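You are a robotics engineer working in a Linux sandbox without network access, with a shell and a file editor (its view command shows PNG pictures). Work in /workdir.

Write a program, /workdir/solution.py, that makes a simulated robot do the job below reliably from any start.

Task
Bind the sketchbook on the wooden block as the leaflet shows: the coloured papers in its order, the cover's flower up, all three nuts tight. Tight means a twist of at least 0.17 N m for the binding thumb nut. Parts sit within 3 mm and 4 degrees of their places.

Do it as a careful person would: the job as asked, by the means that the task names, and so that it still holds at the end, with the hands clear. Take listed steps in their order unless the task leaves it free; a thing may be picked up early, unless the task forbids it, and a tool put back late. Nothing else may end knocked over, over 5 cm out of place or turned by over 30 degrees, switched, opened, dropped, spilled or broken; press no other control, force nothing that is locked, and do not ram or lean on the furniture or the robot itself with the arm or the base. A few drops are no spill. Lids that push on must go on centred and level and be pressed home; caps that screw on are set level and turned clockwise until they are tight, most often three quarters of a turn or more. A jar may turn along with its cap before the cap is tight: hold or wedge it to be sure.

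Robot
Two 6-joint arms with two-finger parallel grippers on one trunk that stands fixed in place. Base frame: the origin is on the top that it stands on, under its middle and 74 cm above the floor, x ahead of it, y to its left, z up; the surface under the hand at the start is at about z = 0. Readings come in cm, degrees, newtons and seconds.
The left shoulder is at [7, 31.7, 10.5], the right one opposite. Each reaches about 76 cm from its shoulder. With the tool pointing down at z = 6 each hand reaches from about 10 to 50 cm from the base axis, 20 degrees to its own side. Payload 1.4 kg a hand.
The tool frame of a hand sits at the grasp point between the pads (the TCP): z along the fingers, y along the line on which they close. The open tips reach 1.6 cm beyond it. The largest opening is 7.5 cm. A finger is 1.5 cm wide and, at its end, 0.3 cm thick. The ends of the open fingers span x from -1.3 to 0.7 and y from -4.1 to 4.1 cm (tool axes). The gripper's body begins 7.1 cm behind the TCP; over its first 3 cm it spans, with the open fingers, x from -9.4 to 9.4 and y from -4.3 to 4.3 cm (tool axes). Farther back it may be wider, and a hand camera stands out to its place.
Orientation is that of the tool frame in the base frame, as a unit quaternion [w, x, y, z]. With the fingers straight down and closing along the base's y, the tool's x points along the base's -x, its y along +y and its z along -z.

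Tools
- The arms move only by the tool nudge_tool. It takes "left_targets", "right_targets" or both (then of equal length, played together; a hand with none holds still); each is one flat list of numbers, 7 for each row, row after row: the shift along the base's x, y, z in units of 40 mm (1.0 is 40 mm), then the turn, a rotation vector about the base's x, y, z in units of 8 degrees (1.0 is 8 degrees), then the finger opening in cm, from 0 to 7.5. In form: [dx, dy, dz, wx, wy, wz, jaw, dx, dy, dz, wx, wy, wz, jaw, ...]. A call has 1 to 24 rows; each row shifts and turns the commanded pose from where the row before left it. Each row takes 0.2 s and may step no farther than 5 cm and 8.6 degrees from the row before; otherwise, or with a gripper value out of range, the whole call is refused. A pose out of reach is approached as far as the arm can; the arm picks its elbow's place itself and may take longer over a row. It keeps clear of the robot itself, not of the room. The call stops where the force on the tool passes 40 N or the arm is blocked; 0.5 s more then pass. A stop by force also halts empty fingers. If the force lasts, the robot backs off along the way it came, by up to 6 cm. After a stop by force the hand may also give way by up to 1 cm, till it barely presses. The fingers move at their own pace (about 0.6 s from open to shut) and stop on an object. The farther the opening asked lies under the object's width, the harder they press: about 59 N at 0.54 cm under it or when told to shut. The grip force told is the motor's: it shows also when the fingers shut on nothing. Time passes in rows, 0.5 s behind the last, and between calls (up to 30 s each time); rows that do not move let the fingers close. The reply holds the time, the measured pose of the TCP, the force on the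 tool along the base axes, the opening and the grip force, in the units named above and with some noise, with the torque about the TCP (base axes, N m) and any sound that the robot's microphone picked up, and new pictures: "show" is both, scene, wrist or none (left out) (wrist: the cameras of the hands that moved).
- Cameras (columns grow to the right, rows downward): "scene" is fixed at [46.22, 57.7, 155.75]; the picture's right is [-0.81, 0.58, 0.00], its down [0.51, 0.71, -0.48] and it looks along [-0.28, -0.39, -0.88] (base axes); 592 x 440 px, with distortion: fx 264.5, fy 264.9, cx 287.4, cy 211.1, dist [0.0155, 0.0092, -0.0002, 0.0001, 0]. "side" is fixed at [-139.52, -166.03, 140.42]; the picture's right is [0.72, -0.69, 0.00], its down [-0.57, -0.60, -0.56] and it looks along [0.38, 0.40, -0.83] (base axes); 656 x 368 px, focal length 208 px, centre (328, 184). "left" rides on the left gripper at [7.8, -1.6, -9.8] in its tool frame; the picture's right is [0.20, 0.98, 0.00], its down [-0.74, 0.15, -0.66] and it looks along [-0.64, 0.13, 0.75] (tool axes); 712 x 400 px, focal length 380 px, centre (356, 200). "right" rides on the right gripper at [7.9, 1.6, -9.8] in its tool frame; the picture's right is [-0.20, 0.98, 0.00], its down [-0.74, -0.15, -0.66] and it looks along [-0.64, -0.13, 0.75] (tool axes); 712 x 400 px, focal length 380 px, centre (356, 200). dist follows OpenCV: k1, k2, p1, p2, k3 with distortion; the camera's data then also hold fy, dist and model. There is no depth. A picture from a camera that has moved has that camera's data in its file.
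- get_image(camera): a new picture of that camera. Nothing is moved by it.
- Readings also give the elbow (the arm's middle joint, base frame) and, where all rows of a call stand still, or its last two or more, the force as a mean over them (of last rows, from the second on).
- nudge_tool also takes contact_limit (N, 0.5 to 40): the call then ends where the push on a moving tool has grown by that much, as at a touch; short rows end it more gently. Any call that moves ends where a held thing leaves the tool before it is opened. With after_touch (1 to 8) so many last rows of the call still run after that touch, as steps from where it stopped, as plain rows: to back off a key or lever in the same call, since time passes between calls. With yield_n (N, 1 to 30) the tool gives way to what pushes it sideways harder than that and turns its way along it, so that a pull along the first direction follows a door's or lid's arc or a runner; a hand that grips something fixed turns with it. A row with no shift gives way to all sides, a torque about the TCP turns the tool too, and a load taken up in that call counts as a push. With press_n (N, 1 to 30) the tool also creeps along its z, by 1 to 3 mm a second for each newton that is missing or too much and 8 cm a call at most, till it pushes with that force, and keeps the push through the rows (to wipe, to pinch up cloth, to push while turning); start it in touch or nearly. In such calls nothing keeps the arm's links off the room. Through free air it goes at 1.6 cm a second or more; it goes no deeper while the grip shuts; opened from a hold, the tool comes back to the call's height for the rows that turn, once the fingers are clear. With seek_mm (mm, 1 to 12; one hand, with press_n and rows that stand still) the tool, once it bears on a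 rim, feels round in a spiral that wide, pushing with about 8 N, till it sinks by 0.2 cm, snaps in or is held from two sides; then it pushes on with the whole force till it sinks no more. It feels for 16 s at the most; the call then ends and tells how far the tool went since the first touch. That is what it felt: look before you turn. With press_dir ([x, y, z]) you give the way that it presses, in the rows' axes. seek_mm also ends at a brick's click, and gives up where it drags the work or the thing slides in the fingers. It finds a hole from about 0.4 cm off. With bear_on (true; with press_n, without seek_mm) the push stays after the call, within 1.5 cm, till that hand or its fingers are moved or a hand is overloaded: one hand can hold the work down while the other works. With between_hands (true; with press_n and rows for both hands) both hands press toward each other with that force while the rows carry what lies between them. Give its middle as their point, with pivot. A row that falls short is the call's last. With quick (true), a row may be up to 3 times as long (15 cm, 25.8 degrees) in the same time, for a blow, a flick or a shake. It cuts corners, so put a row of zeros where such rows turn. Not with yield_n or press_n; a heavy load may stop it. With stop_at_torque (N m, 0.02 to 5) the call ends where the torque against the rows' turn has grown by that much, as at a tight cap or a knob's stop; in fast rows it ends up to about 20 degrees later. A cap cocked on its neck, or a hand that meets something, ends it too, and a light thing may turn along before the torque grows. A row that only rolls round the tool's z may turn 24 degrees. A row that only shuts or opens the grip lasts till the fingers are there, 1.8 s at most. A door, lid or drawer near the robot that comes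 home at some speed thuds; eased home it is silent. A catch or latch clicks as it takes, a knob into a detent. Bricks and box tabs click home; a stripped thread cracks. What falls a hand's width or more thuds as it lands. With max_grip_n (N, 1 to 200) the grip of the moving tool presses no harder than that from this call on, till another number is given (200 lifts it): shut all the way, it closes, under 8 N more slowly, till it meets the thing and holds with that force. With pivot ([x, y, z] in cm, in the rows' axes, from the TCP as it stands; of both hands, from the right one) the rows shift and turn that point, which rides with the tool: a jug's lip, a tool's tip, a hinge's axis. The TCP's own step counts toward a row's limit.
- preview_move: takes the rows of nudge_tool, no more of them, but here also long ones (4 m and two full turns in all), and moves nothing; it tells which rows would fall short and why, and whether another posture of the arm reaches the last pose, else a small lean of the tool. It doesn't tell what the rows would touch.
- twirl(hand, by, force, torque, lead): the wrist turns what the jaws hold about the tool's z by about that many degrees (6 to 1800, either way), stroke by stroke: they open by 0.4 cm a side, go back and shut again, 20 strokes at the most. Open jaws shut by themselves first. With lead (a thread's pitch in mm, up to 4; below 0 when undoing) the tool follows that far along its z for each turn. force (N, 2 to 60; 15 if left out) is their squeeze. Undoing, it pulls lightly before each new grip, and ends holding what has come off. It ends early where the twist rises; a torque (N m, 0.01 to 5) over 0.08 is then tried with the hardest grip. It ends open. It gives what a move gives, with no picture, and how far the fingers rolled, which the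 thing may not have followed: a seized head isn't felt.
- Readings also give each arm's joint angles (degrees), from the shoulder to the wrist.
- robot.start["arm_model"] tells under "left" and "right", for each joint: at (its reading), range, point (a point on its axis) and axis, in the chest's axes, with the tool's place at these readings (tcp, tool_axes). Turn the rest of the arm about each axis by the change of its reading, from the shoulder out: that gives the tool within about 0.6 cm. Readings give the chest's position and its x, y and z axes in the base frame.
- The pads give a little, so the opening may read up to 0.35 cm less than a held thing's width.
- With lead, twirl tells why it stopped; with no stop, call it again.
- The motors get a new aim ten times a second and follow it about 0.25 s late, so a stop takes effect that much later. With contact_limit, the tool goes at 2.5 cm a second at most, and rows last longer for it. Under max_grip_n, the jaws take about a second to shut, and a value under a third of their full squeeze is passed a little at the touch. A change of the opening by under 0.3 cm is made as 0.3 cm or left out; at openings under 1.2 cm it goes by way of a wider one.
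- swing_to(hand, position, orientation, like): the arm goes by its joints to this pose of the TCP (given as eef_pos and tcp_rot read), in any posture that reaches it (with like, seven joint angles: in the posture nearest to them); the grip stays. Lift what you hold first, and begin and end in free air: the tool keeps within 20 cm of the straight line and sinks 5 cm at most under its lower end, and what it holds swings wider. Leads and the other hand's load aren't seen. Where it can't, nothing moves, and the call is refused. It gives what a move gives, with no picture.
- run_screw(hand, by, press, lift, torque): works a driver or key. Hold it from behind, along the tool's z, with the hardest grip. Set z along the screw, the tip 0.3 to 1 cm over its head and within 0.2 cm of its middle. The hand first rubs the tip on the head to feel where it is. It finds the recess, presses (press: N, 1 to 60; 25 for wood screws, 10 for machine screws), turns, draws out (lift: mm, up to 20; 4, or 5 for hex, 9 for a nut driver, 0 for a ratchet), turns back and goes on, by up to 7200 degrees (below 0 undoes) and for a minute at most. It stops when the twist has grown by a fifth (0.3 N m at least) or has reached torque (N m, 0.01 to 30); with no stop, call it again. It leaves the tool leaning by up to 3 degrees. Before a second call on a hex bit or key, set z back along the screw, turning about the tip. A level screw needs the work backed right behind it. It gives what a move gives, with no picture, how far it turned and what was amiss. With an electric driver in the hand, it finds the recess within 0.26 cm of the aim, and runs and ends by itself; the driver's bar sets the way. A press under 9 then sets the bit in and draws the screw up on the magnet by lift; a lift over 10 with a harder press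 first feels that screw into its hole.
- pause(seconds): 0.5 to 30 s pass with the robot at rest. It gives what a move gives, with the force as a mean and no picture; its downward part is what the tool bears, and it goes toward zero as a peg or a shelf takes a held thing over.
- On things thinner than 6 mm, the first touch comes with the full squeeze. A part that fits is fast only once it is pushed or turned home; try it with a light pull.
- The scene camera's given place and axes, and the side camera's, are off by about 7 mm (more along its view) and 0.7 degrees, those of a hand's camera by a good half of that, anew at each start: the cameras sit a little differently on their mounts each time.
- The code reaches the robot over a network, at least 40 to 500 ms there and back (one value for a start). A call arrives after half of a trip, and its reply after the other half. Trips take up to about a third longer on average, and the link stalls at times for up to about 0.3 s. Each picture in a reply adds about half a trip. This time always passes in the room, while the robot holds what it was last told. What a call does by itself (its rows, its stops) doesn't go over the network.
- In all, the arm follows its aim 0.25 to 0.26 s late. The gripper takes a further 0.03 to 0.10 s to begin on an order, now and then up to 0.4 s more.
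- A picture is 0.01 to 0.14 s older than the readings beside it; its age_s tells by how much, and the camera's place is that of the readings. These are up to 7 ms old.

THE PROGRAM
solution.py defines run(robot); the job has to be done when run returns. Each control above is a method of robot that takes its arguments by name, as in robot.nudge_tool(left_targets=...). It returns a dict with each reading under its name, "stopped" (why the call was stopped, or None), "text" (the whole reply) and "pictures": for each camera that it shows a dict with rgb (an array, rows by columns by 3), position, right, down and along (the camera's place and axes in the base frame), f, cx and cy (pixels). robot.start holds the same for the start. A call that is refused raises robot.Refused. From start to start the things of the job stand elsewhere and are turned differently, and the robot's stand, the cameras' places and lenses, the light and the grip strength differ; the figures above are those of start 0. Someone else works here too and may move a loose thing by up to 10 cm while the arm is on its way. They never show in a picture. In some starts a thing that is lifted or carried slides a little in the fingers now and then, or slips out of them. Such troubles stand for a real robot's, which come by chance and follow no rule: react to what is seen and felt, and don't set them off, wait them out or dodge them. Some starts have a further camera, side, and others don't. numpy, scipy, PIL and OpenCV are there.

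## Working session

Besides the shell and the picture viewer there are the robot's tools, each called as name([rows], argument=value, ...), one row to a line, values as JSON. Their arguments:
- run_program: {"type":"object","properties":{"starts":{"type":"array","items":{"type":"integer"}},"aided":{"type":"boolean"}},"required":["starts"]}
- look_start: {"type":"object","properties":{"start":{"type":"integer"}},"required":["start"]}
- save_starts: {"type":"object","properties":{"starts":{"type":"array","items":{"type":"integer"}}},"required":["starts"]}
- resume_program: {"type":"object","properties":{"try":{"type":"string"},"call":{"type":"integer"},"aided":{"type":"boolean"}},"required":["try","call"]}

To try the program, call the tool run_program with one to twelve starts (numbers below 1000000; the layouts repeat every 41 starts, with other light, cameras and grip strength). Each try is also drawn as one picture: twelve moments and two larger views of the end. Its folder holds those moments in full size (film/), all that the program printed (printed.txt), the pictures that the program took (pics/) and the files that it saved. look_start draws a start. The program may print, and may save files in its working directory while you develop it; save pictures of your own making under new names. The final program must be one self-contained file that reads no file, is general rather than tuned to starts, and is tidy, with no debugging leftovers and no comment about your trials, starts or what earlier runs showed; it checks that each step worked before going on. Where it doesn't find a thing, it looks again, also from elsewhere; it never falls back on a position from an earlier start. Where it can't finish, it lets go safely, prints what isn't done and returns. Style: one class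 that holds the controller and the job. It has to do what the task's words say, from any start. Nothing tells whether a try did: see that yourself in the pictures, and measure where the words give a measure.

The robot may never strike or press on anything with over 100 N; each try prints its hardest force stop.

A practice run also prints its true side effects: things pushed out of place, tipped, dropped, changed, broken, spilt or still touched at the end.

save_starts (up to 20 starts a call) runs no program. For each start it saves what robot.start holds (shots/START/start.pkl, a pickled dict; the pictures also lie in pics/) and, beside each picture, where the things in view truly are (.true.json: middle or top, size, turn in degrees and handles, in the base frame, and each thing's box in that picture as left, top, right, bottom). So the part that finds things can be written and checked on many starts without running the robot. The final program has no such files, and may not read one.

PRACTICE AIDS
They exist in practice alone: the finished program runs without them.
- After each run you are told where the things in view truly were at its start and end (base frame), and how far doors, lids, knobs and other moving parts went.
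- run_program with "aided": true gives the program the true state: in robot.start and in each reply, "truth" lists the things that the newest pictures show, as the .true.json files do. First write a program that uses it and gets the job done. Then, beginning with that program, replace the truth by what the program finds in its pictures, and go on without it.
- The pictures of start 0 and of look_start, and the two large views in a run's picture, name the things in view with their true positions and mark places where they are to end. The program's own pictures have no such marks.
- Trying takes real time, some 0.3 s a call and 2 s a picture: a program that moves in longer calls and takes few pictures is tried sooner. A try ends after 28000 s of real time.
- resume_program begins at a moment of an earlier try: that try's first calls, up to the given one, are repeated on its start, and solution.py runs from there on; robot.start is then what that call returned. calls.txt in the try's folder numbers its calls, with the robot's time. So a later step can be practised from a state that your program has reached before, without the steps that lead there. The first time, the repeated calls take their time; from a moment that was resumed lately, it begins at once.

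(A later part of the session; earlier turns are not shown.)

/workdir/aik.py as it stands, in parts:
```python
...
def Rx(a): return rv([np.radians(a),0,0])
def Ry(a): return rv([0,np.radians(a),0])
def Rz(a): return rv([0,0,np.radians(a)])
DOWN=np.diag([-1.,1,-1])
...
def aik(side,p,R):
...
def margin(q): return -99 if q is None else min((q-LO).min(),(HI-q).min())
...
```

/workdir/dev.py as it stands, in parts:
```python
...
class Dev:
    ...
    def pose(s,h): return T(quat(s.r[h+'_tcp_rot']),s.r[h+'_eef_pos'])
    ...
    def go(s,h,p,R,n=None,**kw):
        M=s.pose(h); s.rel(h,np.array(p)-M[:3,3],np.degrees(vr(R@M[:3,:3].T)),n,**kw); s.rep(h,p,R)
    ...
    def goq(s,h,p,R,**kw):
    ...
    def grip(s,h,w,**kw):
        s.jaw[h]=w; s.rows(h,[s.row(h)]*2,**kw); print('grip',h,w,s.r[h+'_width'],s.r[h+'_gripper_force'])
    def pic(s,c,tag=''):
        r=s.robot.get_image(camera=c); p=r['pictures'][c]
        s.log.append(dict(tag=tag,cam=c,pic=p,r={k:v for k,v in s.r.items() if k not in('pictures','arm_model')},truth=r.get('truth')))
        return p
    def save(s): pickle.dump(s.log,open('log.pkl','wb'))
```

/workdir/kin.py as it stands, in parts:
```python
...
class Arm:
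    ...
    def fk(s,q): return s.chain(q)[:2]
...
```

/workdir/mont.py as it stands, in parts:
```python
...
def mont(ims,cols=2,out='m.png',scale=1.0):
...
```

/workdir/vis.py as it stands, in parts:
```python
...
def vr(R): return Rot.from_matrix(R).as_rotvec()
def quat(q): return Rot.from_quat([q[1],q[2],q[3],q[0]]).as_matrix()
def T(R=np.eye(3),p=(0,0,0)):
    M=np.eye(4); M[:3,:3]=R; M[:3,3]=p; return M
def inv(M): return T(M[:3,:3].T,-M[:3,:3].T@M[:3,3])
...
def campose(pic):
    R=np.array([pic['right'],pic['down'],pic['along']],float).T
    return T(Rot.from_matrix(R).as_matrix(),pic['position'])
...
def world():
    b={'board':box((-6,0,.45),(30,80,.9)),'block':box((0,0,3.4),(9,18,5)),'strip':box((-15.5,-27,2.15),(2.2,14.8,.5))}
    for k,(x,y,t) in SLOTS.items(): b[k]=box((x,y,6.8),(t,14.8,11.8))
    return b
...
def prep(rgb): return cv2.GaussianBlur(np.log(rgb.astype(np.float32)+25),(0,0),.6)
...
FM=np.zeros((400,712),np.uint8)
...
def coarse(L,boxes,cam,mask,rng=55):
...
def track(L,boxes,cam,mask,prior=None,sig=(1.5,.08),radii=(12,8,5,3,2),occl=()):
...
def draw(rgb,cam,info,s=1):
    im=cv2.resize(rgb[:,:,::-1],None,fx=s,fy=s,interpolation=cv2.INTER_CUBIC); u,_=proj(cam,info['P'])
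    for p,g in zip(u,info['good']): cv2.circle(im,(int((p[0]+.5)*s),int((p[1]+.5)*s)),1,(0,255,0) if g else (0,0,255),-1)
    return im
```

run_program(starts=[2], aided=true)

```text
start 2: the program ran to its end; ended at 153 s after 173 calls; force stops 0; side effects: none; picture: runs/006_start2/film.png
truly, at the start (base frame, cm): post bar middle [22.2, 66.4, 3.5], turned -132.0 degrees; back cover middle [37.8, 8.5, 6.8], turned 90.0 degrees; white paper block middle [41.8, 59.5, 6.8], turned 90.0 degrees; yellow paper block middle [45.8, 8.5, 6.8], turned 90.0 degrees; pink paper block middle [45.8, 59.5, 6.8], turned 90.0 degrees; blue paper block middle [33.8, 8.5, 6.8], turned 90.0 degrees; green paper block middle [37.8, 59.5, 6.8], turned 90.0 degrees; brown paper block middle [41.8, 8.5, 6.8], turned 90.0 degrees; front cover middle [33.8, 59.5, 6.8], turned 90.0 degrees; spine strip middle [25.5, 7.0, 2.2], turned -90.0 degrees; binding thumb nut middle [29.8, 21.0, 1.5], turned -48.0 degrees; binding thumb nut middle [20.2, 29.0, 1.5], turned 28.0 degrees; binding thumb nut middle [26.8, 33.8, 1.5], turned -8.0 degrees; yellow t-shirt middle [43.7, -21.0, 2.2], its own corners (two of the hem, then the upper outer ends) [[38.7, -23.3, 0.3], [44.1, -20.4, 0.2], [46.9, -27.2, 0.1], [39.3, -9.5, 0.1]], the middle of its top edge [48.2, -17.5, 0.2], 22% lying open; bookbinding board middle [35.0, 34.0, 2.0], turned -90.0 degrees; binding block middle [41.0, 34.0, 3.4], turned -90.0 degrees
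truly, at the end (base frame, cm): post bar middle [22.2, 66.4, 3.5], turned -132.0 degrees; back cover middle [37.8, 8.5, 6.8], turned 90.0 degrees; white paper block middle [41.8, 59.5, 6.8], turned 90.0 degrees; yellow paper block middle [45.8, 8.5, 6.8], turned 90.0 degrees; pink paper block middle [45.8, 59.5, 6.8], turned 90.0 degrees; blue paper block middle [33.8, 8.5, 6.8], turned 90.0 degrees; green paper block middle [37.8, 59.5, 6.8], turned 90.0 degrees; brown paper block middle [41.8, 8.5, 6.8], turned 90.0 degrees; front cover middle [33.8, 59.5, 6.8], turned 90.0 degrees; binding thumb nut middle [20.2, 29.0, 1.5], turned 28.0 degrees; binding thumb nut middle [26.8, 33.8, 1.5], turned -8.0 degrees; binding block middle [41.0, 34.0, 3.4], turned -90.0 degrees; bookbinding board middle [35.0, 34.0, 2.0], turned -90.0 degrees; bookbinding leaflet middle [61.5, 40.1, 13.3], turned -90.0 degrees
01  0.02] [0. 0. 0.] [-0.5, -1.7, -0.2]
0 0.3 [0.23 0.07 0.37] [ 0.45 -0.2  -0.08] [-0.7, -3.2, 0.1]
0 0.3 [ 0.31 -0.08  0.1 ] [ 0.18 -0.02 -0.08] [-1.8, -4.1, 0.9]
0 -0.3 [-0.22  0.   -0.1 ] [-0.09  0.16  0.07] [0.8, 2.1, -0.1]
0 -0.3 [-0.32  0.03 -0.29] [-0.47  0.01  0.13] [1.5, 2.9, -0.5]
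1 0.1 [-0.05  0.08  0.13] [ 0.36 -0.04 -0.01] [-1.5, -3.2, 0.4]
1 0.1 [-0.03  0.08  0.26] [ 0.27 -0.17 -0.01] [-1.2, -2.8, 0.0]
1 0.1 [0.07 0.06 0.03] [ 0.14 -0.09 -0.  ] [-1.1, -4.4, 0.6]
1 0.1 [0.   0.16 0.04] [ 0.09  0.14 -0.01] [-1.1, -4.2, 0.8]
1 0.1 [-0.03  0.1   0.06] [-0.16 -0.09 -0.04] [-1.4, -3.8, 0.7]
1 0.1 [ 0.05  0.12 -0.05] [0. 0. 0.] [-0.7, -4.1, 1.0]
1 -0.1 [-0.01 -0.01  0.04] [0. 0. 0.] [0.8, 2.1, 0.2]
1 -0.1 [-0.06 -0.11 -0.38] [-0.34  0.22  0.05] [0.6, 3.3, -0.3]
1 -0.1 [ 0.01 -0.14 -0.23] [-0.36  0.04  0.01] [1.2, 4.7, -2.1]
1 -0.1 [ 0.04 -0.05  0.04] [-0.12 -0.03 -0.11] [0.6, 3.5, -0.9]
1 -0.1 [ 0.01 -0.2   0.  ] [-0.07  0.05 -0.04] [0.5, 4.1, -1.5]
1 -0.1 [ 0.   -0.12 -0.03] [0. 0. 0.] [0.3, 1.2, -0.6]
1 -0.1 [ 0.04 -0.07 -0.05] [0.16 0.09 0.04] [0.7, 3.6, -0.8]
1 -0.1 [ 0.03 -0.09  0.05] [-0.05 -0.07 -0.07] [1.7, 3.3, -0.5]
1 0.3 [0.03 0.28 0.64] [ 0.81 -0.23  0.04] [-1.1, -3.8, 0.2]
1 0.3 [-0.08  0.29 -0.03] [0.12 0.03 0.11] [-1.1, -4.6, 0.1]
1 -0.3 [ 0.04 -0.24 -0.51] [-0.61  0.1  -0.09] [2.3, 4.5, -1.5]
1 -0.3 [-0.04 -0.28 -0.02] [-0.25  0.06 -0.1 ] [1.2, 5.6, -1.8]
2 0.1 [-0.01 -0.03 -0.02] [-0.04 -0.07  0.07] [1.4, 1.9, -1.7]
2 0.1 [-0.01  0.    0.02] [0. 0. 0.] [0.0, 1.9, -0.8]
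2 0.1 [-0.01  0.01  0.28] [0.29 0.   0.03] [-0.1, 0.5, -0.9]
2 0.1 [ 0.05 -0.05  0.19] [ 0.11  0.02 -0.12] [1.3, 4.5, -1.9]
2 0.1 [-0.03  0.1   0.15] [ 0.03 -0.11  0.11] [-0.8, -2.3, -0.5]
2 0.1 [ 0.03 -0.06  0.08] [ 0.11  0.02 -0.12] [1.0, 3.7, -1.0]
2 -0.1 [ 0.    0.   -0.03] [0. 0. 0.] [0.6, -0.1, -0.5]
2 -0.1 [-0.01  0.01 -0.02] [-0.11 -0.02  0.12] [-0.2, -0.2, -0.8]
2 -0.1 [ 0.04 -0.07 -0.18] [-0.03  0.11 -0.11] [0.6, 1.5, -0.2]
2 -0.1 [ 0.    0.   -0.03] [-0.09 -0.14  0.01] [-0.4, 1.4, 1.3]
2 -0.1 [-0.01 -0.02 -0.04] [ 0.09  0.14 -0.01] [-0.4, 0.1, 0.6]
2 -0.1 [-0.06  0.04 -0.14] [-0.22 -0.05  0.01] [0.6, 0.8, 0.1]
2 -0.1 [ 0.08  0.   -0.13] [0. 0. 0.] [-1.8, -4.1, 1.1]
2 -0.1 [ 0.   -0.01  0.04] [ 0.22  0.05 -0.01] [-1.0, 0.8, 0.6]
2 0.3 [-0.05  0.08  0.17] [ 0.03 -0.11  0.11] [-0.9, -1.7, 0.1]
2 0.3 [-0.01  0.    0.03] [0. 0. 0.] [-0.3, -0.8, -0.7]
2 -0.3 [-0.01  0.   -0.07] [0. 0. 0.] [-0.7, -0.4, -0.6]
2 -0.3 [-0.05  0.03 -0.06] [0. 0. 0.] [0.4, -0.6, 0.5]
```

```bash
cd /workdir; head -68 runs/006_start2/printed.txt | cut -c1-150; cat > t3.py <<'E'
from vis import *; from mont import mont; import sys
np.set_printoptions(precision=2,suppress=True,linewidth=150)
log=pickle.load(open('runs/006_start2/log.pkl','rb'))
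B=T(p=(41,34,0)); bx=list(world().values()); ims=[]; E={}
for l in log:
    if l['cam']=='scene': ims.append(l['pic']['rgb'][:,:,::-1]); continue
    h=l['cam']; m=FM if h=='left' else FM[:,::-1]
    c0=inv(B)@campose(l['pic']); L=prep(l['pic']['rgb']); tool=inv(B)@T(quat(l['r'][h+'_tcp_rot']),l['r'][h+'_eef_pos'])
    if h not in E: c,sc=coarse(L,bx,c0,m)
    else: c=c0@E[h]
    c,info=track(L,bx,c,m,c0)
    if h not in E: ims.append(draw(l['pic']['rgb'],c,info)); E[h]=inv(c0)@c
    tt=c@inv(c0)@tool
    print(l['tag'],tool[:3,3],'tcp err',tt[:3,3]-tool[:3,3],'dr',np.degrees(vr(c[:3,:3]@c0[:3,:3].T)),'frac %.2f n %d rms %.2f'%(info['frac'],info['n'],info['rms']))
mont(ims,2)
E
python3 t3.py
```

```text
go left [16 54 17] err [0.04 0.11 0.19] [ 0.34  0.   -0.11] [-59.    2.4  91.5  85.8  90.2 -59.1] [1.3, 1.3, 0.3] t 1.5
go left [33.  34.  16.5] err [-0.06 -0.18 -0.24] [-0.57 -0.23  0.  ] [-7.2 10.  85.1 84.7 89.5 -7.2] [-3.0, -0.3, -1.8] t 4.0
go left [43 34 12] err [0.2  0.07 0.2 ] [ 0.23 -0.11  0.11] [-5.5 34.2 60.7 85.  90.2 -5.5] [-4.8, 0.6, -1.5] t 5.4
0 0.05 [ 0.02 -0.01  0.  ] [0. 0. 0.] [-4.0, 0.2, -0.9]
0 0.05 [ 0.02 -0.07 -0.07] [-0.11 -0.   -0.  ] [-2.8, -1.3, 0.1]
0 0.05 [0. 0. 0.] [0. 0. 0.] [-1.4, -0.4, -0.3]
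0 0.05 [0.04 0.03 0.03] [-0.    0.11  0.  ] [-3.6, -0.2, -1.2]
0 0.05 [ 0.03  0.04 -0.07] [0. 0. 0.] [-4.1, 0.4, -2.0]
0 0.05 [ 0.06 -0.02  0.07] [ 0.   -0.11 -0.  ] [-3.8, -0.1, -0.7]
0 -0.05 [ 0.02 -0.04  0.  ] [0.11 0.   0.  ] [2.1, -0.2, 0.7]
0 -0.05 [-0.06 -0.05 -0.09] [-0.11  0.23  0.  ] [0.7, 0.5, 0.5]
0 -0.05 [-0.1   0.01 -0.06] [-0.    0.23  0.  ] [2.3, 1.4, 1.1]
0 -0.05 [-0.01  0.    0.  ] [0. 0. 0.] [2.2, 0.1, 0.9]
0 -0.05 [-0.12  0.06  0.04] [ 0.   -0.    0.11] [4.7, 0.7, 1.1]
0 -0.05 [-0.11  0.   -0.01] [0. 0. 0.] [3.7, 0.0, 1.2]
0 -0.05 [-0.06 -0.09  0.04] [-0.    0.   -0.11] [4.9, 0.4, 1.6]
0 -0.05 [-0.08  0.04 -0.11] [ 0.   -0.    0.11] [3.3, 0.0, 0.2]
0 0.2 [0.24 0.07 0.16] [ 0.   -0.46 -0.  ] [-3.4, -0.1, -1.3]
0 0.2 [ 0.25 -0.06 -0.06] [ 0.11 -0.11 -0.11] [-3.0, -0.4, -0.8]
0 -0.2 [-0.16 -0.04 -0.06] [-0.11  0.34  0.  ] [3.2, -0.2, 1.2]
0 -0.2 [-0.34 -0.05 -0.07] [-0.    0.23  0.  ] [2.5, 0.8, 0.9]
1 0.05 [-0.06  0.07  0.01] [ 0.   -0.    0.11] [3.7, 0.1, 1.1]
1 0.05 [0.01 0.08 0.  ] [0.   0.11 0.11] [0.1, 0.6, -0.5]
1 0.05 [0.   0.   0.01] [0. 0. 0.] [0.3, 0.0, -1.1]
1 0.05 [0.02 0.06 0.03] [ 0.   -0.11 -0.  ] [3.0, -0.1, 0.0]
1 0.05 [0.09 0.04 0.06] [ 0.   -0.23 -0.  ] [-1.3, -1.2, -1.5]
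1 0.05 [0.   0.13 0.03] [ 0.   -0.11 -0.  ] [-0.1, -0.7, -0.1]
1 -0.05 [ 0.01 -0.05 -0.04] [-0.    0.11  0.  ] [1.9, 0.0, 0.3]
1 -0.05 [-0.03 -0.05 -0.03] [-0.    0.   -0.11] [3.1, 0.2, 2.1]
1 -0.05 [-0.01  0.    0.  ] [0. 0. 0.] [1.5, 0.2, 0.5]
1 -0.05 [-0.06 -0.07 -0.03] [-0.    0.23  0.  ] [2.7, -0.3, 0.9]
1 -0.05 [0. 0. 0.] [0. 0. 0.] [3.0, 0.3, 0.6]
1 -0.05 [ 0.1  -0.06  0.08] [ 0.   -0.34 -0.11] [1.8, 0.8, 0.7]
1 -0.05 [-0.05 -0.02 -0.04] [-0.    0.23 -0.11] [2.3, 0.8, 0.6]
1 -0.05 [-0.02 -0.11 -0.03] [-0.    0.   -0.11] [2.8, 1.0, 0.8]
1 0.2 [0.04 0.16 0.08] [ 0.   -0.11  0.34] [-1.9, -0.3, -1.2]
1 0.2 [0.01 0.2  0.02] [0.11 0.   0.11] [-1.7, -0.6, -0.6]
1 -0.2 [ 0.02 -0.15 -0.02] [ 0.   -0.11 -0.11] [-1.9, 0.1, -0.4]
1 -0.2 [ 0.03 -0.12  0.02] [-0.    0.   -0.23] [1.9, 0.6, 1.0]
2 0.05 [-0.04 -0.01  0.  ] [-0.11  0.11  0.  ] [-2.1, 0.4, -0.8]
2 0.05 [ 0.04 -0.01  0.04] [ 0.11 -0.11 -0.  ] [0.2, 0.5, 0.0]
2 0.05 [ 0.04 -0.01  0.07] [-0.   -0.11 -0.  ] [-1.6, 0.1, -1.0]
2 0.05 [ 0.05 -0.01  0.16] [ 0.   -0.23 -0.  ] [-3.9, 0.9, -0.7]
2 0.05 [-0.02 -0.05  0.02] [ 0.    0.11 -0.11] [-1.9, -0.2, -0.7]
2 0.05 [-0.01  0.03  0.01] [-0.   -0.11  0.11] [1.4, 0.3, -0.4]
2 -0.05 [-0.09  0.02 -0.12] [0.   0.34 0.  ] [2.1, 0.6, 1.0]
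2 -0.05 [0. 0. 0.] [0. 0. 0.] [2.1, 0.9, 0.8]
2 -0.05 [-0.01  0.    0.  ] [0. 0. 0.] [1.9, 0.5, 1.2]
2 -0.05 [-0.06 -0.04 -0.12] [-0.11  0.23 -0.11] [2.1, 1.3, 0.3]
2 -0.05 [0. 0. 0.] [0. 0. 0.] [2.4, -0.5, 0.2]
2 -0.05 [ 0.    0.01 -0.1 ] [0.   0.11 0.  ] [1.7, -0.4, 1.6]
2 -0.05 [ 0.    0.   -0.01] [0. 0. 0.] [1.8, 0.3, -0.2]
2 -0.05 [-0.08 -0.05 -0.17] [0. 0. 0.] [2.8, 0.6, 1.3]
2 0.2 [0.09 0.03 0.2 ] [ 0.11 -0.23 -0.  ] [-1.3, -0.4, -0.6]
2 0.2 [0.05 0.   0.22] [-0.   -0.23 -0.  ] [-2.4, -0.2, -1.4]
2 -0.2 [ 0.05 -0.01  0.01] [-0.   -0.11 -0.  ] [-2.6, -0.3, -1.4]
2 -0.2 [-0.14 -0.04 -0.24] [-0.11  0.46  0.  ] [4.5, 1.1, 1.6]
go left [33.  34.  16.5] err [-0.03 -0.02  0.05] [0.23 0.   0.34] [-7.2 10.4 84.  85.6 90.2 -6.9] [2.3, -0.5, 1.4] t 74.2
go left [20 56 17] err [0.2  0.21 0.06] [0.46 0.11 0.  ] [-54.4  11.4  81.7  86.6  90.4 -54.5] [-0.6, -1.4, 0.3] t 76.4
go right [ 35 -20  30] err [-0.09 -0.09 -0.05] [-0.17  0.25  0.3 ] [ 30.5 -24.7 100.7  47.9 115.9  16.2] [1.5, 0.4, 2.1] t 79.0
go right [30 20 26] err [ 0.17 -0.19  0.14] [-0.31  0.27 -0.08] [ 74.2  15.2 105.3 -22.4 139.   95.9] [-0.5, -0.3, 1.2] t 82.4
go right [35 33 13] err [-0.14  0.23 -0.05] [ 0.21  0.04 -0.21] [ 73.3  56.3  70.2 -29.  138.2  95.9] [-1.7, -5.3, 0.6] t 84.4
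0 0.1 [ 0.04 -0.03  0.04] [ 0.09  0.14 -0.01] [-0.6, -1.0, 0.4]
0 0.1 [0.15 0.12 0.11] [ 0.21 -0.13  0.04] [-2.2, -5.4, 1.6]
0 0.1 [ 0.08 -0.02  0.07] [ 0.15  0.09 -0.05] [-0.1, -1.3, 0.5]
0 0.1 [ 0.12 -0.04 -0.02] [-0.05 -0.07 -0.07] [-0.1, 0.4, 0.4]
0 0.1 [ 0.05  0.   -0.01] [0. 0. 0.] [-1.5, -3.1, 1.1]
0 0.1 [ 0.19 -0.03  0.01] [0. 0. 0.] [-2.2, -5.2, 1.0]
L0 [ 2.2   0.07 12.2 ] tcp err [-0.12  0.23  0.16] dr [ 0.34  1.54 -1.16] frac 0.90 n 171 rms 0.33
L0 [ 2.24 -0.01 12.13] tcp err [-0.13  0.26  0.16] dr [ 0.38  1.6  -1.14] frac 0.89 n 168 rms 0.34
L0 [ 2.28  0.02 12.16] tcp err [-0.13  0.22  0.15] dr [ 0.38  1.6  -1.19] frac 0.91 n 171 rms 0.34
L0 [ 2.37  0.04 12.16] tcp err [-0.13  0.23  0.15] dr [ 0.35  1.61 -1.18] frac 0.93 n 173 rms 0.32
L0 [ 2.33 -0.05 12.07] tcp err [-0.13  0.22  0.12] dr [ 0.37  1.65 -1.19] frac 0.92 n 170 rms 0.33
L0 [ 2.22 -0.04 12.01] tcp err [-0.16  0.22  0.1 ] dr [ 0.36  1.73 -1.2 ] frac 0.92 n 172 rms 0.34
L0 [ 1.99  0.02 12.04] tcp err [-0.16  0.13  0.11] dr [ 0.36  1.79 -1.27] frac 0.91 n 173 rms 0.33
L0 [ 1.85 -0.03 11.97] tcp err [-0.16  0.15  0.1 ] dr [ 0.35  1.81 -1.28] frac 0.90 n 172 rms 0.35
L0 [ 2.34 -0.02 12.07] tcp err [-0.11  0.18  0.15] dr [ 0.35  1.59 -1.23] frac 0.92 n 168 rms 0.32
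L0 [ 1.84 -0.11 11.94] tcp err [-0.16  0.21  0.09] dr [ 0.36  1.79 -1.17] frac 0.90 n 171 rms 0.33
L1 [ 1.79  0.04 11.95] tcp err [-0.16  0.1   0.1 ] dr [ 0.37  1.77 -1.32] frac 0.91 n 174 rms 0.35
L1 [ 1.81  0.1  11.99] tcp err [-0.15  0.03  0.12] dr [ 0.35  1.78 -1.43] frac 0.90 n 172 rms 0.33
L1 [ 1.9   0.27 12.08] tcp err [-0.13  0.04  0.13] dr [ 0.32  1.69 -1.44] frac 0.90 n 177 rms 0.34
L1 [ 1.88  0.17 12.01] tcp err [-0.14  0.17  0.08] dr [ 0.36  1.73 -1.25] frac 0.90 n 178 rms 0.34
L1 [ 1.81  0.1  11.98] tcp err [-0.16  0.2   0.12] dr [ 0.38  1.76 -1.17] frac 0.88 n 172 rms 0.33
L1 [ 1.91  0.04 12.06] tcp err [-0.15  0.25  0.11] dr [ 0.39  1.75 -1.13] frac 0.89 n 175 rms 0.33
L1 [ 1.84 -0.09 11.99] tcp err [-0.14  0.26  0.12] dr [ 0.35  1.74 -1.19] frac 0.90 n 173 rms 0.34
L1 [ 1.89  0.27 12.09] tcp err [-0.14  0.01  0.14] dr [ 0.41  1.71 -1.39] frac 0.88 n 173 rms 0.34
L1 [ 1.94  0.   12.09] tcp err [-0.16  0.25  0.12] dr [ 0.35  1.71 -1.15] frac 0.90 n 174 rms 0.35
L2 [ 1.94 -0.02 12.13] tcp err [-0.15  0.25  0.12] dr [ 0.39  1.68 -1.13] frac 0.90 n 174 rms 0.33
L2 [ 2.03 -0.04 12.36] tcp err [-0.14  0.25  0.12] dr [ 0.39  1.63 -1.13] frac 0.91 n 180 rms 0.32
L2 [ 2.   -0.06 12.39] tcp err [-0.13  0.23  0.1 ] dr [ 0.41  1.67 -1.16] frac 0.91 n 181 rms 0.34
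L2 [ 1.91 -0.04 12.27] tcp err [-0.14  0.2   0.12] dr [ 0.43  1.71 -1.2 ] frac 0.90 n 180 rms 0.35
L2 [ 1.84 -0.08 12.15] tcp err [-0.17  0.24  0.13] dr [ 0.37  1.77 -1.19] frac 0.88 n 176 rms 0.34
L2 [ 1.84 -0.07 12.05] tcp err [-0.16  0.21  0.14] dr [ 0.38  1.75 -1.19] frac 0.91 n 176 rms 0.34
L2 [ 1.76 -0.12 11.87] tcp err [-0.16  0.22  0.11] dr [ 0.43  1.81 -1.17] frac 0.88 n 167 rms 0.31
L2 [ 1.9  -0.09 12.29] tcp err [-0.13  0.25  0.09] dr [ 0.41  1.66 -1.16] frac 0.90 n 179 rms 0.34
L2 [ 1.81 -0.14 12.06] tcp err [-0.15  0.22  0.12] dr [ 0.38  1.78 -1.19] frac 0.91 n 174 rms 0.34
R0 [-6.14 -0.77 12.95] tcp err [-1.78  1.27  1.27] dr [-1.66  1.04 -1.05] frac 0.49 n 45 rms 0.24
R0 [-5.95 -0.68 13.1 ] tcp err [-2.63  1.53  2.01] dr [-1.25  2.01 -0.06] frac 0.58 n 63 rms 0.21
R0 [-5.75 -0.74 13.15] tcp err [-2.56  1.7   2.33] dr [-1.37  3.33 -0.19] frac 0.57 n 66 rms 0.25
R0 [-5.51 -0.77 13.15] tcp err [-2.87 -0.06  2.17] dr [2.46 1.79 3.38] frac 0.46 n 47 rms 0.40
R0 [-5.64 -0.75 13.16] tcp err [-2.34  1.61  2.41] dr [-1.28  3.9  -0.17] frac 0.58 n 66 rms 0.28
R0 [-5.87 -0.83 12.73] tcp err [-2.38  1.58  1.68] dr [-1.31  1.35 -0.27] frac 0.63 n 64 rms 0.26
R0 [-6.08 -0.82 12.56] tcp err [-2.33  0.63  0.14] dr [-1.11 -3.8   0.04] frac 0.87 n 75 rms 0.17
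R0 [-6.26 -0.82 12.58] tcp err [-2.47  1.74  1.49] dr [-1.76  0.68 -0.7 ] frac 0.62 n 64 rms 0.33
R0 [-5.72 -0.83 13.05] tcp err [-2.6   1.65  2.24] dr [-1.27  3.02  0.01] frac 0.60 n 67 rms 0.29
R0 [-6.26 -0.8  12.66] tcp err [-2.49  1.73  1.45] dr [-1.68  0.63 -0.65] frac 0.63 n 66 rms 0.30
R1 [-6.34 -0.64 13.05] tcp err [-2.42  1.58  1.76] dr [-1.29  1.31 -0.27] frac 0.56 n 64 rms 0.24
R1 [-6.27 -0.42 13.12] tcp err [-3.12  0.89  1.56] dr [ 0.85 -1.11  0.21] frac 0.41 n 48 rms 0.56
R1 [-6.25 -0.2  13.13] tcp err [-2.42  0.74  0.28] dr [-1.1  -3.89 -0.15] frac 0.78 n 72 rms 0.13
R1 [-6.32 -0.32 12.79] tcp err [-2.5   1.71  1.47] dr [-1.49  0.8  -0.37] frac 0.55 n 65 rms 0.29
R1 [-6.27 -0.51 12.6 ] tcp err [-2.58  1.82  1.42] dr [-1.77  0.61 -0.58] frac 0.59 n 68 rms 0.39
R1 [-6.26 -0.83 12.57] tcp err [-2.69  1.88  1.41] dr [-1.82  0.48 -0.67] frac 0.64 n 67 rms 0.32
R1 [-6.19 -0.99 12.57] tcp err [-2.81  1.88  1.46] dr [-1.86  0.63 -0.59] frac 0.66 n 67 rms 0.36
R1 [-6.24 -0.42 13.18] tcp err [-2.14 -1.15  0.06] dr [ 1.92 -3.54  3.13] frac 0.69 n 61 rms 0.46
R1 [-6.24 -0.94 12.65] tcp err [-2.59  0.82  0.14] dr [-1.26 -3.78 -0.02] frac 0.89 n 78 rms 0.21
R2 [-6.26 -0.97 12.65] tcp err [-2.74  1.93  1.42] dr [-2.03  0.55 -0.88] frac 0.67 n 69 rms 0.41
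R2 [-6.22 -1.01 13.12] tcp err [-2.7   1.72  1.82] dr [-1.48  1.57 -0.23] frac 0.64 n 67 rms 0.31
R2 [-6.22 -0.97 13.35] tcp err [-2.58  1.69  2.15] dr [-1.48  2.9  -0.25] frac 0.63 n 68 rms 0.28
R2 [-6.23 -0.96 13.3 ] tcp err [-2.56  1.58  2.21] dr [-1.28  2.89 -0.05] frac 0.63 n 67 rms 0.25
R2 [-6.19 -1.03 13.09] tcp err [-2.83 -0.83  0.1 ] dr [ 2.18 -5.01  3.8 ] frac 0.67 n 58 rms 0.46
R2 [-6.26 -1.01 12.91] tcp err [-2.66  1.78  1.94] dr [-1.65  1.83 -0.52] frac 0.64 n 66 rms 0.34
R2 [-6.18 -1.02 12.82] tcp err [-2.66  0.83  0.28] dr [-1.17 -3.86 -0.01] frac 0.87 n 74 rms 0.18
R2 [-6.24 -0.94 13.02] tcp err [-2.64  1.91  1.74] dr [-1.93  1.46 -0.94] frac 0.63 n 67 rms 0.40
R2 [-6.3  -0.91 12.89] tcp err [-2.47  0.27  0.22] dr [-0.3  -3.85  0.71] frac 0.77 n 67 rms 0.39
```

View /workdir/m.png

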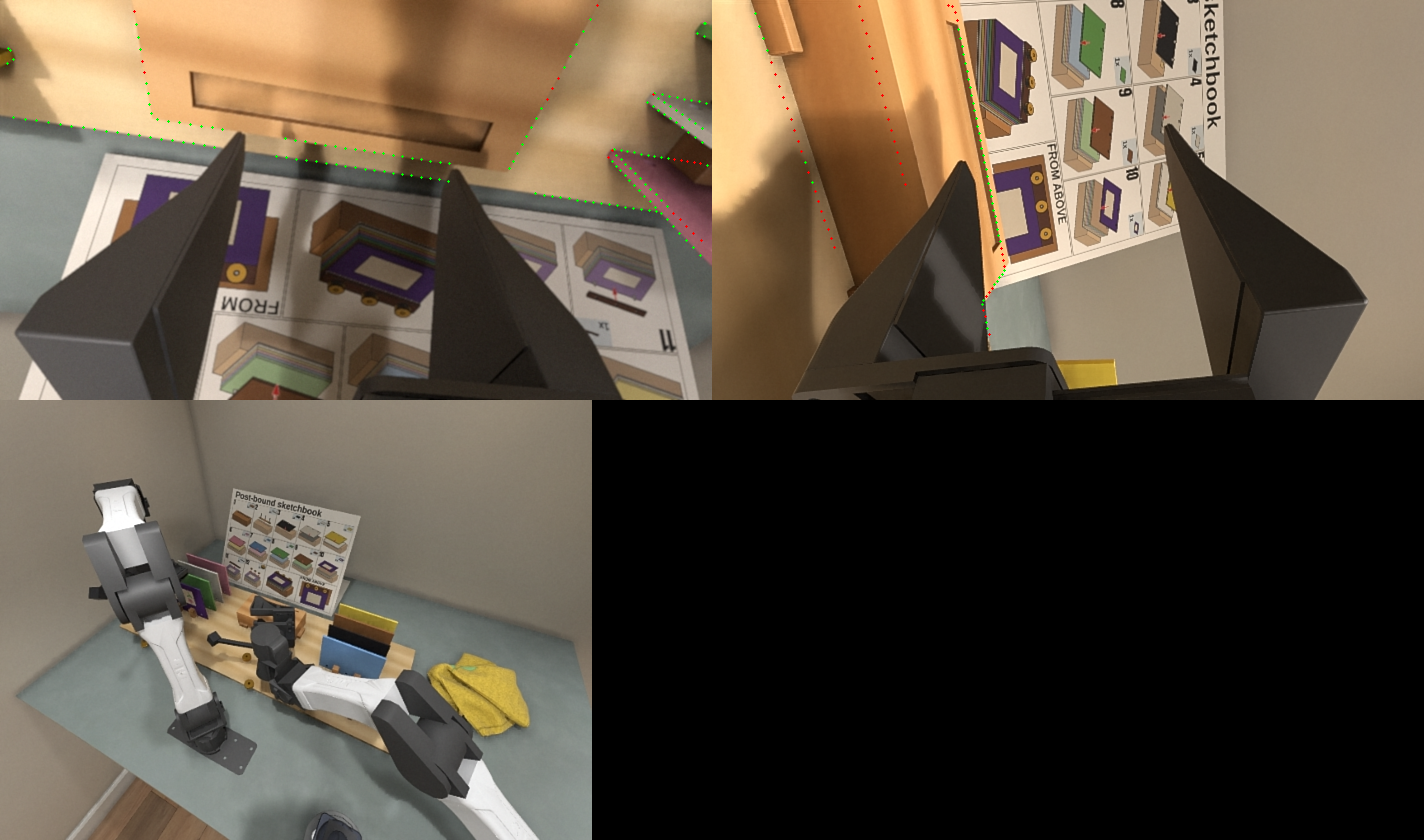

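```bash
cd /workdir; cat > feas2.py <<'E'
from aik import *
np.set_printoptions(precision=0,suppress=True,linewidth=170)
H=np.array([[0,0,1.],[0,1,0],[-1,0,0]])
SL={'blue':(-7.2,-25.5),'yellow':(4.8,-25.5),'front':(-7.2,25.5),'green':(-3.2,25.5),'pink':(4.8,25.5)}
def place(B,zh,tilt,gx,gy,ang,roll):
    S=Ry(tilt); o=np.array([B[0]+2.7,B[1],zh])
    return o+S@[gx,gy,0], S@Rz(ang)@H@Rz(roll)
def pick(B,sl,face,gx,gy,ang,roll,lift=0):
    S=np.array([[0,0,-1.],[0,face,0],[face,0,0]]).T; o=np.array([B[0]+sl[0],B[1]+sl[1],2.0+lift])
    return o+S@[gx,gy,0], S@Rz(ang)@H@Rz(roll)
for B in ((41,34),(36,34),(41,39),(36,39)):
  print('B',B)
  pl={}
  for gy in (-6,-4,-2,0,2,4,6):
    for ang in range(-60,61,5):
      if abs(ang)>15 and gy*np.sign(ang)>-(abs(ang)-25)/5: continue
      for roll in(90,-90):
        for tilt in range(0,22):
            qs=[aik('left',*place(B,zh,tilt,-8.7,gy,ang,roll)) for zh in (11.5,8.0)]
            if min(margin(q) for q in qs)>3 and abs(qs[0][4]-90)<83: pl[(gy,ang,roll)]=(tilt,qs[0]); break
  for n,sl in SL.items():
    res=[]
    for (gy,ang,roll),(tilt,q) in pl.items():
        for face in ((-1,) if n=='front' else (-1,1)):
            qs=[aik('left',*pick(B,sl,face,-8.7,gy,ang,roll,l)) for l in (0,4)]
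            if min(margin(a) for a in qs)>2: res.append((tilt,abs(ang),gy,ang,roll,face,qs[0],q))
    res.sort(key=lambda r:r[:2])
    for r in res[:1]: print('  ',n,'tilt',r[0],'gy,ang,roll,face',r[2:6],r[6],r[7])
E
python3 feas2.py
```

```text
B (41, 34)
   blue tilt 1 gy,ang,roll,face (6, -30, -90, 1) [  7.   2. 116.  57.  60.  98.] [-53.  17. 152. -72.   7.  84.]
   yellow tilt 1 gy,ang,roll,face (6, -30, -90, 1) [ 5. 28. 83. 66. 60. 96.] [-53.  17. 152. -72.   7.  84.]
   front tilt 1 gy,ang,roll,face (6, -30, -90, -1) [ -22.    5.  115.   49.  118. -115.] [-53.  17. 152. -72.   7.  84.]
   green tilt 1 gy,ang,roll,face (6, -30, -90, -1) [ -20.   13.  105.   51.  118. -112.] [-53.  17. 152. -72.   7.  84.]
   pink tilt 1 gy,ang,roll,face (6, -30, -90, -1) [ -16.   30.   81.   60.  119. -108.] [-53.  17. 152. -72.   7.  84.]
B (36, 34)
   blue tilt 2 gy,ang,roll,face (2, -25, -90, 1) [ 20.  -8. 124.  55.  67. 112.] [-58.   1. 168. -65.   8.  77.]
   yellow tilt 2 gy,ang,roll,face (2, -25, -90, 1) [ 14.  18.  96.  60.  66. 105.] [-58.   1. 168. -65.   8.  77.]
   front tilt 18 gy,ang,roll,face (6, -10, 90, -1) [-48.  12.  94.  66.  97.  42.] [ -47.  -55.  164.   12.   37. -112.]
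   green tilt 6 gy,ang,roll,face (-6, 35, 90, 1) [ -21.    2.  120.   44.  122. -115.] [ 49. -12. 160. -17. 173. -52.]
   pink tilt 3 gy,ang,roll,face (6, -15, -90, -1) [ -23.   22.   86.   66.  104. -114.] [-64.  -1. 166. -61.  11.  76.]
B (41, 39)
   blue tilt 1 gy,ang,roll,face (6, -20, -90, 1) [  1.   2. 112.  65.  70.  91.] [-59.  20. 149. -74.  11.  85.]
   yellow tilt 1 gy,ang,roll,face (6, -20, -90, 1) [ 1. 28. 79. 72. 70. 91.] [-59.  20. 149. -74.  11.  85.]
   front tilt 2 gy,ang,roll,face (6, -25, 90, -1) [-43.  18.  88.  57. 108.  45.] [ -56.    4.  165.  -67.    9. -101.]
   green tilt 2 gy,ang,roll,face (6, -25, 90, -1) [-39.  26.  77.  61. 109.  49.] [ -56.    4.  165.  -67.    9. -101.]
   pink tilt 4 gy,ang,roll,face (6, -25, -90, -1) [ -24.   34.   72.   63.  113. -116.] [-59.  13. 141. -34.   7.  62.]
B (36, 39)
   blue tilt 2 gy,ang,roll,face (6, -10, -90, 1) [  8.  -9. 119.  68.  80.  98.] [-69.   9. 160. -68.  11.  80.]
   yellow tilt 2 gy,ang,roll,face (6, -10, -90, 1) [ 5. 17. 92. 71. 80. 95.] [-69.   9. 160. -68.  11.  80.]
   front tilt 15 gy,ang,roll,face (6, -5, 90, -1) [-54.  25.  78.  73.  93.  36.] [ -57.  -43.  165.   -3.   32. -114.]
   green tilt 20 gy,ang,roll,face (-6, 40, -90, 1) [-38.   8. 104.  40. 120.  44.] [ 24. -59. 163.  19. 151. 107.]
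   pink tilt 20 gy,ang,roll,face (-6, 40, -90, 1) [-31.  24.  84.  49. 123.  52.] [ 24. -59. 163.  19. 151. 107.]
```

```bash
cd /workdir; cat >> dev.py <<'E'
    def goj(s,h,q,**kw):
        p,R=s.arm[h].fk(np.array(q,float)); s.goq(h,p,R,**kw)
E
cat > t4.py <<'E'
from dev import *
st=pickle.load(open('shots/0/start.pkl','rb'))
for h in('left','right'):
    a=Arm(st,h); tool=T(quat(st[h+'_tcp_rot']),st[h+'_eef_pos']); X=inv(tool)@campose(st['pictures'][h]); print(h,X.round(4).tolist())
    for q in ([0,0,82,86,130,90],[0,0,82,86,50,90],[0,0,82,86,130,-90],[0,0,82,86,50,-90],[0,-20,102,86,130,-90],[0,15,67,86,130,-90]):
        p,R=a.fk(np.array(q,float)); c=T(R,p)@X; print(q,'tcp',p,'cam',c[:3,3],'along',c[:3,2],'down',c[:3,1])
E
python3 t4.py
```

```text
left [[0.2037, -0.7377, -0.6437, 7.8793], [0.979, 0.153, 0.1344, -1.6841], [-0.0007, -0.6576, 0.7534, -9.7934], [0.0, 0.0, 0.0, 1.0]]
[0, 0, 82, 86, 130, 90] tcp [36.22 37.31 23.78] cam [37.36 24.98 26.52] along [-0.1   0.98 -0.19] down [-0.35  0.14  0.92]
[0, 0, 82, 86, 50, 90] tcp [35.04 15.93 29.32] cam [34.07 16.19 41.96] along [ 0.07  0.01 -1.  ] down [-0.16  0.99 -0.  ]
[0, 0, 82, 86, 130, -90] tcp [35.04 44.06 29.32] cam [30.79 43.8  41.26] along [ 0.34 -0.01 -0.94] down [ 0.14 -0.99  0.06]
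[0, 0, 82, 86, 50, -90] tcp [36.22 22.68 23.78] cam [34.07 35.01 25.82] along [ 0.17 -0.98 -0.13] down [-0.05 -0.14  0.99]
[0, -20, 102, 86, 130, -90] tcp [26.01 44.06 27.73] cam [21.75 43.8  39.67] along [ 0.34 -0.01 -0.94] down [ 0.14 -0.99  0.06]
[0, 15, 67, 86, 130, -90] tcp [41.88 44.06 28.42] cam [37.62 43.8  40.36] along [ 0.34 -0.01 -0.94] down [ 0.14 -0.99  0.06]
right [[-0.2012, -0.7375, -0.6447, 7.8064], [0.9796, -0.1516, -0.1323, 1.7011], [-0.0002, -0.6582, 0.7529, -9.7746], [0.0, 0.0, 0.0, 1.0]]
[0, 0, 82, 86, 130, 90] tcp [ 36.22 -37.32  23.79] cam [ 37.37 -25.06  26.56] along [-0.1  -0.98 -0.19] down [-0.35 -0.14  0.93]
[0, 0, 82, 86, 50, 90] tcp [ 35.04 -15.94  29.32] cam [ 34.1  -16.25  41.9 ] along [ 0.08 -0.01 -1.  ] down [-0.15 -0.99 -0.  ]
[0, 0, 82, 86, 130, -90] tcp [ 35.04 -44.05  29.32] cam [ 30.78 -43.75  41.2 ] along [ 0.34  0.01 -0.94] down [0.14 0.99 0.06]
[0, 0, 82, 86, 50, -90] tcp [ 36.22 -22.68  23.79] cam [ 34.04 -34.94  25.85] along [ 0.16  0.98 -0.13] down [-0.06  0.14  0.99]
[0, -20, 102, 86, 130, -90] tcp [ 26.01 -44.05  27.72] cam [ 21.75 -43.75  39.6 ] along [ 0.34  0.01 -0.94] down [0.14 0.99 0.06]
[0, 15, 67, 86, 130, -90] tcp [ 41.88 -44.05  28.42] cam [ 37.61 -43.75  40.3 ] along [ 0.34  0.01 -0.94] down [0.14 0.99 0.06]
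```

```bash
cd /workdir; cat > solution.py <<'E'
import sys; sys.path.insert(0,'/workdir')
from dev import *
def run(robot):
    d=Dev(robot); L='left'; R='right'
    try:
        b=[t for t in robot.start['truth'] if t['name']=='binding block'][0]['centre']; B=np.array([b[0],b[1],0])
        p=d.pose(L)[:3,3]; d.go(L,[p[0],p[1],16.5 if p[0]<30 else 13.5],DOWN)
        q=d.q(L); d.goj(L,[q[0],0,82,84,90,q[5]])
        for q in ([-70,0,82,85,50,90],[-45,0,82,85,50,90],[-20,0,82,85,50,90],[5,0,82,85,50,90],[30,0,82,85,50,90],[55,0,82,85,130,-90],[20,-20,102,85,130,-90],[-15,10,72,85,130,-90],[-30,-20,102,85,90,-30],[0,-30,115,85,90,0],[30,-20,102,85,90,30]):
            d.goj(L,q); d.pic(L,'survey')
        for p,M in (([-12,-20,16],DOWN),([-8,-22,17],Rz(-90)@DOWN),([-5,0,16],DOWN),([0,0,12.5],DOWN),([2,0,18],Ry(-12)@DOWN),([-8,5,10],Rz(70)@DOWN),([-8,16,17],Rz(90)@DOWN),([0,19,18],Rx(30)@Rz(90)@DOWN),([-5,0,20],Ry(-15)@DOWN),([0,-19,18],Rx(-30)@Rz(-90)@DOWN)):
            if margin(aik(L,B+p,M))>0: d.goq(L,B+p,M); d.pic(L,'near')
        d.goj(L,[-50,-10,92,85,90,-50]); 
        d.goj(R,[0,0,82,84,90,0])
        for q in ([35,0,82,85,50,90],[45,15,67,85,50,90],[60,25,50,85,50,90],[70,20,62,85,130,-90],[60,20,62,85,90,0],[50,0,90,85,90,30],[60,40,50,50,90,-80],[65,40,50,50,90,80]):
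            d.goj(R,q); d.pic(R,'survey')
        d.goq(R,B+[-8,-8,20],Rz(25)@Ry(10)@H@Rz(90)); d.pic(R,'place')
        d.goq(R,B+[-6,-4,12],Rz(25)@Ry(5)@H@Rz(90)); d.grip(R,0); d.pic(R,'place')
        d.goj(L,[-10,-10,92,85,90,-10]); d.pic(L,'see right')
        d.goj(L,[-30,0,82,85,50,90]); d.pic(L,'see right')
    finally: d.save()
E
```

```text
(no output)
```

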